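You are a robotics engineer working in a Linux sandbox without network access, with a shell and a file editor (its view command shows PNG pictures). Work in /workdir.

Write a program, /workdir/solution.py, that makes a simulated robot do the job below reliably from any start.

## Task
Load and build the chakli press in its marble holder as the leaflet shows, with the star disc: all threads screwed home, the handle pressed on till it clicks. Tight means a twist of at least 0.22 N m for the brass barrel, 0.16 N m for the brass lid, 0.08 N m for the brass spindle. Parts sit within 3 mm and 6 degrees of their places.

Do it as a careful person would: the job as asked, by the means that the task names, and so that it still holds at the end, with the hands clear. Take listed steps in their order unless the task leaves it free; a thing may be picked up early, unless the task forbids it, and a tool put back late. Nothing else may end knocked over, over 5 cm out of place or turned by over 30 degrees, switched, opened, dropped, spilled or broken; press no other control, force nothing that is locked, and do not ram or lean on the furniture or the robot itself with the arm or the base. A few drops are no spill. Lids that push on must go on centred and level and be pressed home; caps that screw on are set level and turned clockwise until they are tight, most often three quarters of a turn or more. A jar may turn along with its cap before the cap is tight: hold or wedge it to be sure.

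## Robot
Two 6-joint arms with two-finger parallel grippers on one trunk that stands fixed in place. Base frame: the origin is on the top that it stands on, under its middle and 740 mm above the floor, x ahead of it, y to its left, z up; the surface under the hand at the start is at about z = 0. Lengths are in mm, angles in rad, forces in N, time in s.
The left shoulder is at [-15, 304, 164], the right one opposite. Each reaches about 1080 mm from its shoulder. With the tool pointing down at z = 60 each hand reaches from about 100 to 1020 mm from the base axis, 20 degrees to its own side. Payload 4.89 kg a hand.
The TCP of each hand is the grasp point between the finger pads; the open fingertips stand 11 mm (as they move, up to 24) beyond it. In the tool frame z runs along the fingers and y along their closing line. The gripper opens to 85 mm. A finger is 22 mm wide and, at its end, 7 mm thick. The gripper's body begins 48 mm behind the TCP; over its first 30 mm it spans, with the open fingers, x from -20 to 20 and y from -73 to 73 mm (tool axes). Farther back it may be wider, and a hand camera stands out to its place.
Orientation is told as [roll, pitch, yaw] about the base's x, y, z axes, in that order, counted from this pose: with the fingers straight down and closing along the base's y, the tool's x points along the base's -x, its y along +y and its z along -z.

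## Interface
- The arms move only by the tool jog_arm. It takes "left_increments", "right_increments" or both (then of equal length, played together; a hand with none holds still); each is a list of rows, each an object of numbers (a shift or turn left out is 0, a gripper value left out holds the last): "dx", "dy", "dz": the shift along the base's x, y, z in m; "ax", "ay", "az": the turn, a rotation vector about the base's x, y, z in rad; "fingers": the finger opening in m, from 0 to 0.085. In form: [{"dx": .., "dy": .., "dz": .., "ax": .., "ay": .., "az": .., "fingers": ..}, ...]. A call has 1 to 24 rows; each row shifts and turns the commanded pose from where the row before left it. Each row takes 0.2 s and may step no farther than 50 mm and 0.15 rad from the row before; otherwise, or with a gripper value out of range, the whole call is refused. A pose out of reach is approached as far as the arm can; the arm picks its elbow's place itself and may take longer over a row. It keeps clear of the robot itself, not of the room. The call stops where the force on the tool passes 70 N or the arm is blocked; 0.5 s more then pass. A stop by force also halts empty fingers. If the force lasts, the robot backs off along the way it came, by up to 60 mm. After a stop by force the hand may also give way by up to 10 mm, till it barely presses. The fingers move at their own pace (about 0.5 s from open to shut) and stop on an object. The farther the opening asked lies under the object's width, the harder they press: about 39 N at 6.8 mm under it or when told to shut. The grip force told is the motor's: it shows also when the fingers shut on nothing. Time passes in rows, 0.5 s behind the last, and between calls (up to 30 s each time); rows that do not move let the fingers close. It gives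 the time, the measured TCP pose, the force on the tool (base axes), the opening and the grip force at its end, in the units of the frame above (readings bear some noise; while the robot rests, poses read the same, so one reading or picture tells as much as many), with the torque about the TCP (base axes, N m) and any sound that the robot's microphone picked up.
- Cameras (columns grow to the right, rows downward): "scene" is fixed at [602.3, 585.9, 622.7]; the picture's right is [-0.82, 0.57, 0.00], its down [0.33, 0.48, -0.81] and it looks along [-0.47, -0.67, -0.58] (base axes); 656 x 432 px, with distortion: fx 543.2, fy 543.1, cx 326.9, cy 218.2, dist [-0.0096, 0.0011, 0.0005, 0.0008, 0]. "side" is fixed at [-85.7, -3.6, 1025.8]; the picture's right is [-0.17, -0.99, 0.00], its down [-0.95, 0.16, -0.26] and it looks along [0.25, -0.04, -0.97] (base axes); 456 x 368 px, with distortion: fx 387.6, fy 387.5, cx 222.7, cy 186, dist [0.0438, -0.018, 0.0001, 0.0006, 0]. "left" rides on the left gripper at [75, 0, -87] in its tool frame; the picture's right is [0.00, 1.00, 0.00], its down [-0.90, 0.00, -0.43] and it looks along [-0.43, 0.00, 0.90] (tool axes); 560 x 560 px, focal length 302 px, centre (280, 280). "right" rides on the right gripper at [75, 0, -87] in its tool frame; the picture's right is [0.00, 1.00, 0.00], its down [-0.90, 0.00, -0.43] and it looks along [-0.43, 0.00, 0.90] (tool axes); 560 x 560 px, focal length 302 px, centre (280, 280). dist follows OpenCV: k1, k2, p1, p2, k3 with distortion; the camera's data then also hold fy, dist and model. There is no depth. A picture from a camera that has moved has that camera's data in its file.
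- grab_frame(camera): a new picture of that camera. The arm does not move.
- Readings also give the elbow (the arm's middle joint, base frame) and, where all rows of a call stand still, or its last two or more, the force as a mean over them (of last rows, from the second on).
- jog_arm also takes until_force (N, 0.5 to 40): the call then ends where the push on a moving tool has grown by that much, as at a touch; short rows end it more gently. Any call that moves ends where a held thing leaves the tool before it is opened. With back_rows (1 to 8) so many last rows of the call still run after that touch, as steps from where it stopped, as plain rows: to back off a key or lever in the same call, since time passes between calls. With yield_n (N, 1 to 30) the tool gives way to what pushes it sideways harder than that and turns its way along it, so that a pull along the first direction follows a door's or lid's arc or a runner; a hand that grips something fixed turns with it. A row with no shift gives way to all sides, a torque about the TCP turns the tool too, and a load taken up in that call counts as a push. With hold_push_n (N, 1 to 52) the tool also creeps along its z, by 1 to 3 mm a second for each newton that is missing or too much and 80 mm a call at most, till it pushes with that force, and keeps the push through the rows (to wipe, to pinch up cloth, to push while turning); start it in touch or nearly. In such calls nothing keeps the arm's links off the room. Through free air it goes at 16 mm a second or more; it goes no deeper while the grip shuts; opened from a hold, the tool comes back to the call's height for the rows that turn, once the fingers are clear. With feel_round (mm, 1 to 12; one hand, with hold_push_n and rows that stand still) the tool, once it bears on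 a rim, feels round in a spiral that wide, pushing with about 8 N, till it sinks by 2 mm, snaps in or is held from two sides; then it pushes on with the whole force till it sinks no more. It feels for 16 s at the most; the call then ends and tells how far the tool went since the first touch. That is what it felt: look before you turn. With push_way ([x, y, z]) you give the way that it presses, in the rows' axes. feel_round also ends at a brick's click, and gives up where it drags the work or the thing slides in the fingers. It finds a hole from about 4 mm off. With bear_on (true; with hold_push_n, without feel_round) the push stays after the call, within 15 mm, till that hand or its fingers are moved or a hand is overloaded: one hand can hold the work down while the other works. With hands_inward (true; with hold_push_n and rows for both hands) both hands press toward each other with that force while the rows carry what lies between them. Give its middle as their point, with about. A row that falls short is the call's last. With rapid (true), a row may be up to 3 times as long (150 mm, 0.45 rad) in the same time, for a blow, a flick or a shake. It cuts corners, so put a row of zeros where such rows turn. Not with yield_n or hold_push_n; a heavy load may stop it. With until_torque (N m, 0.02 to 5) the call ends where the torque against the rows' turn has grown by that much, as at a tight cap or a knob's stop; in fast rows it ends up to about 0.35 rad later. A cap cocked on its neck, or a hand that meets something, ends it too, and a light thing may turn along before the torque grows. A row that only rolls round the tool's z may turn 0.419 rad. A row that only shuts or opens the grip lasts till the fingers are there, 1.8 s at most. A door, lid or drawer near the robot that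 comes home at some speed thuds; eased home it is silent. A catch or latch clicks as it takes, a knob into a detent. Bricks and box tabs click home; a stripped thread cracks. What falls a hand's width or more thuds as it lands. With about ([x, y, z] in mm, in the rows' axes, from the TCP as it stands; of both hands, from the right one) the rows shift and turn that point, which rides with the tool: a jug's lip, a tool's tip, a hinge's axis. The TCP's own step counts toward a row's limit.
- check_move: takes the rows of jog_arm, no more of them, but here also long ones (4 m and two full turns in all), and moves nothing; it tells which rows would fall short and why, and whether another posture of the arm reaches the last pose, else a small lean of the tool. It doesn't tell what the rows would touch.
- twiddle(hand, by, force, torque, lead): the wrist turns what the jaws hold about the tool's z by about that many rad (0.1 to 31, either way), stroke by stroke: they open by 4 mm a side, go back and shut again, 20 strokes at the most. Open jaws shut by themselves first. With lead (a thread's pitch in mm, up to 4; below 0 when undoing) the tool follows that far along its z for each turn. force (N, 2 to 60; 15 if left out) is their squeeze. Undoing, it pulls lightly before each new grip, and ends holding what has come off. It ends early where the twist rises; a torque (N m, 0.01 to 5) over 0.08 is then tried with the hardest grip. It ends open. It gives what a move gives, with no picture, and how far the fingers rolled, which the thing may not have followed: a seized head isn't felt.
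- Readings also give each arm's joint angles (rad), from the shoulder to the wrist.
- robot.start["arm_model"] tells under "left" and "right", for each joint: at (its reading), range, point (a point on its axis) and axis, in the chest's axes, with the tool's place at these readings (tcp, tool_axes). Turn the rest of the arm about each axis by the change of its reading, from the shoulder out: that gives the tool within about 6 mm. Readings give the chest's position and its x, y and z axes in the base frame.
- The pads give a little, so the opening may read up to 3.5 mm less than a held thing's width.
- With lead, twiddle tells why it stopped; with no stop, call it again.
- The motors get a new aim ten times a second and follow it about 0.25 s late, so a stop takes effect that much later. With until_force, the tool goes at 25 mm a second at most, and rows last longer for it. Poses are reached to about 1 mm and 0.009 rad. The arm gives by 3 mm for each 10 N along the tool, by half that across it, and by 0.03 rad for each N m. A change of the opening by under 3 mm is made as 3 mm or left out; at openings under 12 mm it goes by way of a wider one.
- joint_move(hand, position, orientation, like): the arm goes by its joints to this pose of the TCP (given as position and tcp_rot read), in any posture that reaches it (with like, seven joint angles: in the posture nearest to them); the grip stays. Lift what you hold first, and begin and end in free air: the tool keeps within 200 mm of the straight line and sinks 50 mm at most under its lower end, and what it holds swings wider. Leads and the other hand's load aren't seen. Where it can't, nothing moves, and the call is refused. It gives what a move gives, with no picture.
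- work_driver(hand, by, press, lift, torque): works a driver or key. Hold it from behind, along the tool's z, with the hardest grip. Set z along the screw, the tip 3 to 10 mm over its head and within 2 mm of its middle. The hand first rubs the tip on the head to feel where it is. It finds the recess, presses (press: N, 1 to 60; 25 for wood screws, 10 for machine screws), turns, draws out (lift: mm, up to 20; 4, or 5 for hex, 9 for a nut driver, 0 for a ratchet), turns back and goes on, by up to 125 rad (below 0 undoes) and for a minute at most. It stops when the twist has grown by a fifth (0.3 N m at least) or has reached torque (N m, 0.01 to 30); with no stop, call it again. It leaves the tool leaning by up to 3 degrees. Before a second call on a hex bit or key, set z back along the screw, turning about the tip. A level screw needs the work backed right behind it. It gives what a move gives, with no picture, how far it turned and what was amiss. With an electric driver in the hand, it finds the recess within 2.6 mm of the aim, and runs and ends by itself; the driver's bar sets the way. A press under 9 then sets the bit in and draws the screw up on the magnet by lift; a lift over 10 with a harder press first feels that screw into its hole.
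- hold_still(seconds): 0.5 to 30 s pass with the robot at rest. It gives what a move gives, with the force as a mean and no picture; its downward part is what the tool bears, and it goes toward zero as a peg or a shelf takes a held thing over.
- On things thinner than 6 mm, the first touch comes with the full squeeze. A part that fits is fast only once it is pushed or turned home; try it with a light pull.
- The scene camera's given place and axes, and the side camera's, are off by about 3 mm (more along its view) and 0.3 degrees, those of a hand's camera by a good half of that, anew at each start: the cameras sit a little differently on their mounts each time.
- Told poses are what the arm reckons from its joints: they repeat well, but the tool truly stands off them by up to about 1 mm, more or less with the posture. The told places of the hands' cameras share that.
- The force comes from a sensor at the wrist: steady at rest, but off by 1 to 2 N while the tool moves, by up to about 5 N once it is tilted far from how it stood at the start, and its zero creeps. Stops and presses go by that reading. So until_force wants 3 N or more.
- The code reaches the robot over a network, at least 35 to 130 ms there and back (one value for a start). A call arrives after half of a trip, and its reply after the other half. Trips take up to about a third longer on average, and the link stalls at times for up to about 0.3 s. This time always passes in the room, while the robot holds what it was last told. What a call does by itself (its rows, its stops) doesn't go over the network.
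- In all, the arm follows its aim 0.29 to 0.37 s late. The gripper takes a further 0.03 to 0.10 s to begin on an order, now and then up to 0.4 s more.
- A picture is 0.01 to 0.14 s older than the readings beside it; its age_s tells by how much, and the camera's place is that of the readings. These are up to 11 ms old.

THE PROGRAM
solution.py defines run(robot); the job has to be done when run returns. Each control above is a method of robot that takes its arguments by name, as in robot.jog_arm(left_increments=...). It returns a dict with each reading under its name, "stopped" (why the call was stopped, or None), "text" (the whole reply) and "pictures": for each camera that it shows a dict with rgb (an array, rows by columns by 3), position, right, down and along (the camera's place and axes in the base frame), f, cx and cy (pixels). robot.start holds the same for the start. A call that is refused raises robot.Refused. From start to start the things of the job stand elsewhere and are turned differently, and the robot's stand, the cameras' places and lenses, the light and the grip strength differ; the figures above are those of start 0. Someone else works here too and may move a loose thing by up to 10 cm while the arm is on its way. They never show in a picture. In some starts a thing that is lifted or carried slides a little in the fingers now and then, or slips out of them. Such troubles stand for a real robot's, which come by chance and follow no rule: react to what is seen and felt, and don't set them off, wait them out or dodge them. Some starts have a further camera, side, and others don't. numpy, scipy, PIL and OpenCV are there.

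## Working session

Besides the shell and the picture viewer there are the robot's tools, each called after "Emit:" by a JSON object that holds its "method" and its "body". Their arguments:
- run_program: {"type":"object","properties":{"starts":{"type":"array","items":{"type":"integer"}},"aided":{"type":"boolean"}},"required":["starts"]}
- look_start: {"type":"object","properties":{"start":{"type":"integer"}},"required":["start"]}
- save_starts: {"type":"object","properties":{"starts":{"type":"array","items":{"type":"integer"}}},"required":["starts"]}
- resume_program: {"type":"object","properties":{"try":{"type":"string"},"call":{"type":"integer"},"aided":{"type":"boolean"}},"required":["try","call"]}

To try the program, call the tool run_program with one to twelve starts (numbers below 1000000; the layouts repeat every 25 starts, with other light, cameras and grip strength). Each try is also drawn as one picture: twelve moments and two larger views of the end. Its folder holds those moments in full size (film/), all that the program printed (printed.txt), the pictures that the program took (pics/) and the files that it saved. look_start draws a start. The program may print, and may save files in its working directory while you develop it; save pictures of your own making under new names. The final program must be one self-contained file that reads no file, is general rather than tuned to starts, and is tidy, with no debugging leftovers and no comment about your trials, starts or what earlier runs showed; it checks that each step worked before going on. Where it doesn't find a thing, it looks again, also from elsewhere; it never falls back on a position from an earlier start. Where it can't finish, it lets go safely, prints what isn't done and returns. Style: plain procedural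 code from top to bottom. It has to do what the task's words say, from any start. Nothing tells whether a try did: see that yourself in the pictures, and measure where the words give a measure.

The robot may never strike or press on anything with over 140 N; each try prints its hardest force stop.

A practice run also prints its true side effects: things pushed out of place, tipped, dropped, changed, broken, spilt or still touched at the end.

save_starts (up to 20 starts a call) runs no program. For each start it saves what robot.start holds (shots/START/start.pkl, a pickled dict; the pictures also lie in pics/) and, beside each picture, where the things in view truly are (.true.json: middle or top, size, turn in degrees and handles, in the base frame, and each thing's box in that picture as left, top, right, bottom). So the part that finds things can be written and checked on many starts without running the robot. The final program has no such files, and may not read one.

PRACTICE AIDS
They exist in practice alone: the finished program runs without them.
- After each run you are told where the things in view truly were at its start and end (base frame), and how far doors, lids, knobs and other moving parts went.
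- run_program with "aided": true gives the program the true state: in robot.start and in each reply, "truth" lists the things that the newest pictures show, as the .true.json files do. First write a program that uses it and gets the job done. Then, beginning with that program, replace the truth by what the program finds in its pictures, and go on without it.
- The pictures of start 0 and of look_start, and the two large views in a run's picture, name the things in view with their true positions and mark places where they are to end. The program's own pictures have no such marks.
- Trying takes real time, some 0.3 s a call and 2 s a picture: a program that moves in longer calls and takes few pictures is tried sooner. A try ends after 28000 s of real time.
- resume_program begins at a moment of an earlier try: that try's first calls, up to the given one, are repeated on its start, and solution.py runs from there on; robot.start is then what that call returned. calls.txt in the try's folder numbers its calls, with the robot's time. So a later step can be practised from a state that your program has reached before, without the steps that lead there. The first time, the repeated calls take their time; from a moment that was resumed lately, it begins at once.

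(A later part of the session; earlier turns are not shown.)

```bash
cd /workdir && cat src/d_job.py src/z_dev.py build.sh
```

```text
# ---------------------------------------------------------------- finding

def stack_cover(middle):
    """A body that hides whatever is built into the holder so far."""
    return [drum((33, 22), (28, now["top"])) + [middle[0], middle[1], 0]]


def find_holder(robot, hand, cover=lambda: []):
    """Ends with the camera straight over the holder. Returns that view, or None."""
    height = safe_height()
    wider = [(np.array([x, y * SIDE[hand]]), max(height, 260)) for x, y in ((175, 0), (220, -60), (175, 80))]
    for spot, look_from in [(now["holder"], height)] + wider:
        for _ in range(4):
            bring_camera_over(robot, hand, spot, look_from)
            view = look(robot, hand)
            seen = sightings(view, "holder", cover())
            if not seen:
                break
            now["holder"] = seen[0][1]
            if look_from == height and np.linalg.norm(now["holder"][:2] - spot[:2]) < 6:
                return view
            spot, look_from = now["holder"], height
    return None


def calibrate(robot, hand):
    """Finds how the hand camera really sits on its mount, from views of the holder all round."""
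    for _ in range(3):
        views = [find_holder(robot, hand)]
        if views[0] is None:
            return False
        middle = now["holder"]
        for yaw, back in ((3.1, 30), (0.0, 30), (-1.5, 0)):
            yaw *= SIDE[hand]
            travel(robot, hand, middle + about_z(yaw) @ [back, 0, safe_height()], yaw)
            views.append(look(robot, hand))
        guess = np.r_[now["fix"][hand], middle[:2], 0]
        for reach in (8, 4, 2):
            marks = []
            for view in views:
                view.update(camera(view["picture"], guess[:6]))
                middle = np.r_[guess[6:8], 0]
                points, normals, out, found = edges(view, "holder", middle, np.eye(3), reach, stack_cover(middle))
                keep = found & (points[:, 2] > 21.9)
                pixels = project(view, points) + out[:, None] * normals
                marks.append((view["picture"], points[keep] - middle, pixels[keep], normals[keep]))

            def misses(x):
                return [((project(camera(picture, x[:6]), points + np.r_[x[6:8], 0]) - pixels) * normals).sum(1) + x[8]
                        for picture, points, pixels, normals in marks]

            scale = np.array([2, 2, 2, 0.003, 0.003, 0.003, 100, 100, 0.3])
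            start = np.r_[np.zeros(6), guess[6:8], 0]
            guess = least_squares(lambda x: np.concatenate(misses(x) + [(x - start) / scale]), guess,
                                  loss="cauchy", f_scale=reach / 4, x_scale=np.minimum(scale, 2)).x
        if all(len(miss) > 50 and np.median(abs(miss)) < 0.7 for miss in misses(guess)):
            now["fix"][hand], now["holder"] = guess[:6], np.r_[guess[6:8], 0]
            return True
    return False


def find_part(robot, hand, name):
    """Looks over the tray, then closely at what may be the part. Returns its place and turn, or None."""
    for x, y, height in ((160, 190, 240), (170, 220, 330), (130, 100, 300), (220, 130, 280), (170, 0, 330)):
        bring_camera_over(robot, hand, np.array([x, y * SIDE[hand]]), max(height, safe_height()))
        tried = [now["holder"]]
        for _, spot, _ in sightings(look(robot, hand), name):
            if len(tried) < 4 and min(np.linalg.norm((spot - other)[:2]) for other in tried) > 15:
                tried.append(spot)
                if not bring_camera_over(robot, hand, spot, 135):
                    continue
                for share, place, turn in sightings(look(robot, hand), name):
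                    if share > 0.6 and np.linalg.norm(place - spot) < 6:
                        return place, turn
    return None


# ---------------------------------------------------------------- taking and carrying

def held_place(hand, hold):
    """The place and turn of a part that the hand has in this hold."""
    turn = Rotation.from_euler("zy", [hold["yaw"], hold["lean"]]).as_matrix()
    return tcp(hand) + hand_axes(hand) @ hold["foot"], hand_axes(hand) @ turn


def seen_hold(view, hand, name, hold):
    """How far a view shows the part off the given hold, as shift ahead, shift up and lean; None if it isn't there."""
    place, turn = held_place(hand, hold)
    best = (0.0,)
    for up, lean in [(0, 0), (-5, 0), (5, 0), (-10, 0), (0, 0.2), (0, -0.2), (-5, 0.2), (-5, -0.2)]:
        tilt = Rotation.from_rotvec(view["hand"][:, 1] * lean).as_matrix()
        start = view["tcp"] + tilt @ (place - view["tcp"]) + up * UP
        found = fit(view, name, start, tilt @ turn, [3, 0.5, 3, 0.005, 0.05, 0.02], view["hand"], reaches=(10, 6, 3, 2, 2))
        if found[2] > best[0] + 0.08:
            best = (found[2], found[0], found[1])
    if best[0] < 0.35:
        return None
    shift = (best[1] - place) @ view["hand"]
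    return np.array([shift[0], shift[2], Rotation.from_matrix(best[2] @ turn.T).as_rotvec() @ view["hand"][:, 1]])


def grip_yaws(hand, name, turn):
    """Yaws that the part can be taken with, best first."""
    usual = SIDE[hand] * np.pi / 2
    if name == "ring":
        return [usual + wrap(yaw_of(turn) - usual, np.pi / 3) + SIDE[hand] * k * np.pi / 3 for k in (0, 1, -1)]
    if name == "handle":
        return [usual + wrap(yaw_of(turn) - usual, np.pi) + SIDE[hand] * off for off in (0, 0.12, 0.24, np.pi, -np.pi)]
    return [usual + SIDE[hand] * off for off in (0, 0.3, -0.3, 0.7, 1.1, -0.7)]


def take(robot, hand, name):
    """Finds a part and grips it. Returns how it sits in the hand, or None."""
    part = PARTS[name]
    for _ in range(5):
        rise(robot, hand, safe_height())
        set_fingers(robot, hand, part["gape"])
        found = find_part(robot, hand, name)
        if found is None:
            return None
        place, turn = found
        grip = place + part["grip"] * UP
        above = place + (part["height"] + tip_length(part["gape"]) + 10) * UP
        high = np.r_[place[:2], tcp(hand)[2]]
        yaw = next((yaw for yaw in grip_yaws(hand, name, turn) if in_reach(robot, hand, [high, above, grip], yaw)), None)
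        if yaw is None or not travel(robot, hand, above, yaw):
            continue
        again, _, share = fit(look(robot, hand), name, place, turn, [3, 3, 0, 0, 0, 0.03])
        if share < 0.4 or np.linalg.norm(again - place) > 5:
            continue
        trim(robot, hand, above - tcp(hand))
        if sink(robot, hand, grip[2], force=6, step=3):
            continue
        set_fingers(robot, hand, part["squeeze"])
        if holds(hand, name):
            lean = np.arctan2(hand_axes(hand)[2, 0], hand_axes(hand)[2, 2])
            hold = dict(foot=(place - tcp(hand)) @ hand_axes(hand) * [1, 0, 1], lean=-lean, source=(tcp(hand), yaw),
                        yaw=0.0 if name == "ring" else yaw_of(turn) - wrist_yaw(hand))
            hold["bias"] = seen_hold(look(robot, hand), hand, name, hold)
            if hold["bias"] is not None:
                return hold
        set_fingers(robot, hand, part["gape"])
    return None


def follow_slide(view, hand, name, hold):
    """Brings the hold up to date if the part has slid in the fingers. False if it is gone."""
    seen = seen_hold(view, hand, name, hold) if holds(hand, name) else None
    if seen is None:
        return False
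    ahead, up, lean = seen - hold["bias"]
    if np.hypot(ahead, up) > 4 or abs(lean) > 0.08:
        hold["foot"] = hold["foot"] + [ahead, 0, up]
        hold["lean"] += lean
    return True


def bring_foot(robot, hand, hold, goal, yaw):
    """Brings the held part upright to a place in free air."""
    turn = Rotation.from_euler("yz", [-hold["lean"], yaw]).as_matrix()
    if not move(robot, hand, goal - turn @ hold["foot"], yaw, -hold["lean"], pace=30):
        return False
    trim(robot, hand, goal - held_place(hand, hold)[0])
    return True


def put_back(robot, hand, name, hold):
    """Sets a part down where it was taken from and lets go."""
    place, yaw = hold["source"]
    travel(robot, hand, place + 30 * UP, yaw)
    trim(robot, hand, place - tcp(hand))
    sink(robot, hand, place[2] - 2)
    set_fingers(robot, hand, PARTS[name]["gape"])


# ---------------------------------------------------------------- building

def aim(robot, hand, name, view):
    """The axis that the part goes onto, measured on the top part of the press, and the yaw to bring the hand to."""
    usual = SIDE[hand] * np.pi / 2
    if name == "ring":
        now["socket"] = socket_yaw(view, now["holder"])
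        return now["holder"][:2], usual + wrap(now["socket"] - usual, np.pi / 3)
    base = {"disc": "ring", "barrel": "ring", "spindle": "lid", "handle": "lid"}.get(name, "barrel")
    start = now["holder"] + PARTS[base]["home"] * UP
    yaws = now["socket"] + np.arange(3) * np.pi / 9 if base == "ring" else [0.0]
    slack = [2, 2, 0, 0, 0, 0.3 if base == "ring" else 0]
    place, turn, share = max((fit(view, base, start, about_z(yaw), slack, reaches=(4, 2, 2)) for yaw in yaws),
                             key=lambda found: found[2])
    if share < 0.4 or np.linalg.norm(place - start) > 3:
        return None, usual
    if base == "ring":
        now["socket"] = yaw_of(turn)
    return place[:2], usual


def set_in(robot, hand, name, hold, axis, yaw):
    """Lets the held part down into its place, feeling for the way in where it catches on the rim."""
    part = PARTS[name]
    hang, tips = -hold["foot"][2], tip_length(opening(hand))
    lowest = max(part["seat"] - 2.5 + hang, now["top"] + tips + 1)
    enough = lowest + 3 if name in ("disc", "dough", "piston") else part["seat"] + 1.5 + hang
    bring_foot(robot, hand, hold, np.r_[axis, part["rim"] + 4 + max(tips - hang, 0)], yaw)
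    sink(robot, hand, lowest, force=3.5)
    if tcp(hand)[2] > enough and name not in ("disc", "dough"):
        jog(robot, hand, [{}] * 2, hold_push_n=8, feel_round=3)
    return tcp(hand)[2] < enough + 1


def carry_in(robot, hand, name, hold):
    """Carries the held part to the holder and sets it in. True if it is in, False if not, None if it was lost."""
    part = PARTS[name]
    for _ in range(4):
        now["carry"] = max(max(now["top"], 30 if name == "barrel" else 90) + 20 - hold["foot"][2], 135)
        view = find_holder(robot, hand, lambda: [body @ held_place(hand, hold)[1].T + held_place(hand, hold)[0]
                                                 for body in part["shape"]])
        if view is None:
            return False
        if not follow_slide(view, hand, name, hold):
            return None
        axis, yaw = aim(robot, hand, name, view)
        if axis is None:
            continue
        if name == "handle":
            yaw += wrap(now["socket"] - hold["yaw"] - yaw, np.pi / 3)
        if not bring_foot(robot, hand, hold, np.r_[axis, max(now["top"] + 20, tcp(hand)[2] + hold["foot"][2])], yaw):
            continue
        again, _, share = fit(look(robot, hand), "holder", now["holder"], np.eye(3), [3, 3, 0, 0, 0, 0])
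        if share < 0.3 or np.linalg.norm(again - now["holder"]) > 2.5:
            continue
        if set_in(robot, hand, name, hold, axis, yaw):
            now["axis"] = axis
            return True
    return False


def regrip(robot, hand, name, foot, yaw):
    """Lets go, turns the hand back and grips the part again on its axis. Returns the twist read with free fingers."""
    part = PARTS[name]
    set_fingers(robot, hand, part["width"] + 10)
    if np.hypot(*hand_axes(hand)[:2, 2]) > 0.02:
        move(robot, hand, np.r_[now["axis"], foot + part["grip"]], wrist_yaw(hand))
    roll_to(robot, hand, yaw)
    move(robot, hand, np.r_[now["axis"], foot + part["grip"]], yaw)
    trim(robot, hand, now["axis"] - tcp(hand)[:2])
    jog(robot, hand, [{}] * 3)
    free = twist(hand)
    set_fingers(robot, hand, 0)
    return free


def screw_home(robot, hand, name, hold):
    """Turns the part clockwise stroke by stroke till it stops, then tightens it. Returns the twist reached."""
    part = PARTS[name]
    wound, unwound = (3.7, -1.7) if hand == "right" else (1.5, -3.9)
    thread = (part["seat"] - part["home"]) / part["pitch"] * 2 * np.pi
    turned, reached = 0.0, 0.0
    while turned < thread + 4 * np.pi:
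        foot = max(part["seat"] - turned / (2 * np.pi) * part["pitch"], part["home"])
        options = dict(hold_push_n=4, until_torque=0.08)
        if turned == 0:
            options["about"] = [float(v) for v in (held_place(hand, hold)[0] - tcp(hand)) * [1, 1, 0]]
        else:
            regrip(robot, hand, name, foot, wound)
        before = wrist_yaw(hand)
        rate = 0.25 if 0 < turned < thread - 7 else 0.14
        stopped = jog(robot, hand, [{"az": -rate}] * int((before - unwound) / rate), **options)
        turned += max(before - wrist_yaw(hand), 0.3)
        if not stopped:
            continue
        free = regrip(robot, hand, name, foot, wound - 2.1)
        before, step = wrist_yaw(hand), 0.02
        while before - wrist_yaw(hand) < 1.5 and reached < part["twist"]:
            jog(robot, hand, [{"az": -step}, {}, {}, {}], hold_push_n=8 if name != "spindle" else 5, bear_on=True)
            gain, reached = twist(hand) - free - reached, twist(hand) - free
            step = float(np.clip((part["twist"] + 0.02 - reached) * step / max(gain, 0.01), 0.015, min(2 * step, 0.06)))
        turned += before - wrist_yaw(hand)
        if reached >= part["twist"]:
            break
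    return reached


def feel_top(robot, hand, expected, width=0, lowest=None):
    """Touches down on the press with the fingertips. Returns the height where they stopped."""
    rise(robot, hand, max(now["top"], expected) + 40)
    set_fingers(robot, hand, width)
    tips = tip_length(width)
    move(robot, hand, np.r_[now["axis"], max(now["top"], expected + 10) + tips + 4], SIDE[hand] * np.pi / 2)
    sink(robot, hand, (expected - 3 if lowest is None else lowest) + tips, force=3.5)
    return tcp(hand)[2] - tips


def press_handle(robot, hand):
    """Presses on the handle's hub with shut fingers till it clicks."""
    feel_top(robot, hand, PARTS["handle"]["seat"] + PARTS["handle"]["height"])
    for _ in range(14):
        jog(robot, hand, [{"dz": -0.0015}])
        if now["read"].get("heard"):
            return True
        if push(hand) > 45:
            break
    return False


def fit_part(robot, hand, name):
    """Does one step of the leaflet. Returns what is amiss, or None."""
    part = PARTS[name]
    for _ in range(4):
        hold = take(robot, hand, name)
        if hold is None:
            return "it could not be found or gripped"
        placed = carry_in(robot, hand, name, hold)
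        if placed is False:
            put_back(robot, hand, name, hold)
        now["carry"] = None
        if placed is not None:
            break
    else:
        return "it kept slipping out of the fingers"
    if not placed:
        return "it would not go into its place"
    reached = screw_home(robot, hand, name, hold) if "pitch" in part else None
    set_fingers(robot, hand, part["gape"] - 3)
    top = part["home"] + part["height"]
    now["top"] = max(now["top"], top)
    if reached is not None:
        print(f"{name}: tightened with {reached:.2f} N m")
        if reached < part["tight"]:
            return "it did not get tight"
    if name == "handle" and not press_handle(robot, hand):
        return "it did not click"
    if name != "dough":
        felt = feel_top(robot, hand, top, {"ring": 44, "barrel": 36}.get(name, 0), top + 1.5 if name == "piston" else None)
        print(f"{name}: top felt at {felt:.1f} mm, should be {top:.0f}")
        if abs(felt - top) > 2.8:
            return "it is not at its height"
    rise(robot, hand, safe_height())
    return None


def hand_over(robot, hand):
    """Parks the other arm out of the way and brings this one in, with the right elbow clear of the wall."""
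    if hand == "right":
        rise(robot, "left", 400)
        rise(robot, "right", 350)
        route = [("left", [300, 200, 560], 0.0), ("left", [79, 137, 660], -1.01), ("right", [400, -300, 350], 0.0),
                 ("right", [370, -50, 350], 0.8), ("right", [175, 75, 260], 1.57)]
    else:
        route = [("right", [200, 75, 260], 1.57), ("right", [370, -50, 350], 1.0), ("right", [330, -250, 480], 1.0),
                 ("left", [260, 150, 450], -1.0), ("right", [220, -150, 660], 1.0), ("right", [79, -137, 660], 1.01),
                 ("left", [175, -75, 260], -1.57)]
    return all(move(robot, arm, goal, yaw) for arm, goal, yaw in route)


def run(robot):
    now.update(read=robot.start, fix={hand: np.zeros(6) for hand in SIDE}, holder=np.array([175.0, 0.0, 0.0]),
               top=22, carry=None)
    steps = [("right", name) for name in ("ring", "disc", "barrel")]
    steps += [("left", name) for name in ("dough", "piston", "lid", "spindle", "handle")]
    working, amiss = None, None
    while steps and amiss is None:
        hand, name = steps[0]
        if hand != working and not hand_over(robot, hand):
            amiss = "the arm could not get to the work"
        elif hand != working and not calibrate(robot, hand):
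            amiss = "the holder was not found"
        else:
            amiss = fit_part(robot, hand, name)
        working = hand
        if amiss is None:
            steps.pop(0)
    rise(robot, working, safe_height() + (0 if steps else 60))
    set_fingers(robot, working, 85)
    if steps:
        print(f"Stopped at the {steps[0][1]}: {amiss}. Not done: {', '.join(name for _, name in steps)}.")
    else:
        print("The press is loaded and built.")


# ================= development logging =================
import pickle, functools, sys, traceback
np.set_printoptions(precision=2, suppress=True, linewidth=220)
TN=dict(holder='marble holder',ring='brass ring',disc='star disc',barrel='brass barrel',dough='chilled dough log',piston='brass piston',lid='brass lid',spindle='brass spindle',handle='wooden handle')
DEV=dict(log=open('log.txt','w'),calls=0,truth={},views=[],depth=0)
def L(*a):
    print(f"[{DEV['calls']}]"+' '*DEV['depth'],*a,file=DEV['log'],flush=True)
def st(h):
    r=now['read']; return f"p{r[h+'_position']} r{r[h+'_tcp_rot']} F{r[h+'_ft_force']} T{r[h+'_wrist_torque']} w{r[h+'_width']} g{r[h+'_grip_force']}"
def tr(n):
    t=DEV['truth'].get(TN[n]); return None if t is None else (t['centre'],t['yaw'],t['tilt'],t['foot_top_z'])
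class Spy:
    def __init__(s,r): s.r=r; s.start=r.start; s.Refused=r.Refused; s.see(r.start)
    def see(s,r):
        for t in r.get('truth') or []:
            o=DEV['truth'].get(t['name'])
            if o and (np.linalg.norm(np.array(o['centre'])-t['centre'])>2.5 or abs(o.get('tilt',0)-t.get('tilt',0))>2) and TN.get(DEV.get('held'))!=t['name']:
                L('!!MOVED',t['name'],o['centre'],o.get('yaw'),'->',t['centre'],t.get('yaw'),t.get('tilt'),t.get('foot_top_z'))
            DEV['truth'][t['name']]=t
    def __getattr__(s,n):
        f=getattr(s.r,n)
        def g(**k):
            DEV['calls']+=1; r=f(**k); s.see(r)
            if n=='check_move' and 'every row' not in r['text']: L('check:',r['text'][:160].replace('\n',' '))
            if n=='jog_arm':
                h='left' if 'left_increments' in k else 'right'
                if r['stopped'] or r.get('heard') or 'hold_push_n' in k:
                    now['read']=r; L('jog',len(k[h+'_increments']),{a:round(float(b),4) for a,b in k[h+'_increments'][0].items() if abs(b)>1e-5},st(h),str(r['stopped']).split('hand):')[-1][:70],r.get('heard') or '')
            return r
        return g
def trace(name,post):
    f=globals()[name]
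    def g(*a,**k):
        DEV['depth']+=1
        try: r=f(*a,**k)
        finally: DEV['depth']-=1
        s=post(r,*a,**k)
        if s: L(name,s)
        return r
    globals()[name]=g
def _look(r,robot,h):
    DEV['views'].append(dict(call=DEV['calls'],hand=h,tag=sys._getframe(2).f_code.co_name,part=DEV.get('part'),pic={**r['picture'],'rgb':cv2.imencode('.jpg',np.asarray(r['picture']['rgb']),[1,97,cv2.IMWRITE_JPEG_SAMPLING_FACTOR,cv2.IMWRITE_JPEG_SAMPLING_FACTOR_444])[1]},pos=now['read'][h+'_position'],rot=now['read'][h+'_tcp_rot'],width=opening(h),fix=now['fix'][h],truth=dict(DEV['truth']),now={k:v for k,v in now.items() if k!='read'}))
def relhold(h,n):
    t=DEV['truth'].get(TN[n])
    return None if t is None else ((np.array(t['centre'])-tcp(h))@hand_axes(h)-[0,0,PARTS[n]['height']/2],t['tilt'])
def _take(r,robot,h,n):
    DEV['held']=n
    return f"{n} {r and (r['foot'],round(float(r['yaw']),3))} {st(h)} TRUE {relhold(h,n)}"
trace('look',_look)
trace('sightings',lambda r,v,n,*a:f"{n} {[(round(float(s),2),p[:2].round(1).tolist(),round(float(np.degrees(yaw_of(t))),1)) for s,p,t in r[:3]]} TRUE {tr(n)}")
trace('calibrate',lambda r,robot,h:f"{r} {now['fix'][h][:3]} {np.degrees(now['fix'][h][3:])} {now['holder']} TRUE {tr('holder')}")
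trace('take',_take)
trace('seen_hold',lambda r,v,h,n,hold:f"{n} {None if r is None else r*[1,1,57.3]} TRUE {relhold(h,n)}")
trace('follow_slide',lambda r,v,h,n,hold:f"{r} foot {hold['foot']} lean {hold['lean']:.3f} {st(h)}")
trace('aim',lambda r,robot,h,n,v:f"{r} holder {now['holder']} socket {np.degrees(now['socket']):.1f}")
trace('bring_foot',lambda r,robot,h,hold,goal,yaw:f"{r} miss {held_place(h,hold)[0]-goal}")
trace('sink',lambda r,robot,h,z,**k:f"{r} to {z:.1f} {st(h)}")
trace('set_in',lambda r,robot,h,n,hold,*a:f"{r} foot {held_place(h,hold)[0]}")
trace('regrip',lambda r,robot,h,*a:f"free {r} {st(h)}")
trace('move',lambda r,robot,h,goal,yaw,*a,**k:None if r else f"FAILED {goal} {yaw} {st(h)}")
_fit_part=fit_part
def fit_part(robot,h,n):
    DEV['part']=n; DEV['held']=None; L('=====',n,'t',now['read']['clock'])
    return _fit_part(robot,h,n)
_run=run
def run(robot):
    try: _run(Spy(robot))
    except Exception: traceback.print_exc(); L(traceback.format_exc())
    finally:
        L('END t',now['read']['clock']); pickle.dump(DEV['views'],open('views.pkl','wb'))
#!/bin/bash
cd /workdir/src
if [ "$1" = final ]; then cat a_head.py b_move.py c_see.py d_job.py > ../solution.py; else cat a_head.py b_move.py c_see.py d_job.py z_dev.py > ../solution.py; fi
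python3 -m pyflakes ../solution.py 2>/dev/null; python3 -c "import ast;ast.parse(open('../solution.py').read())"
```

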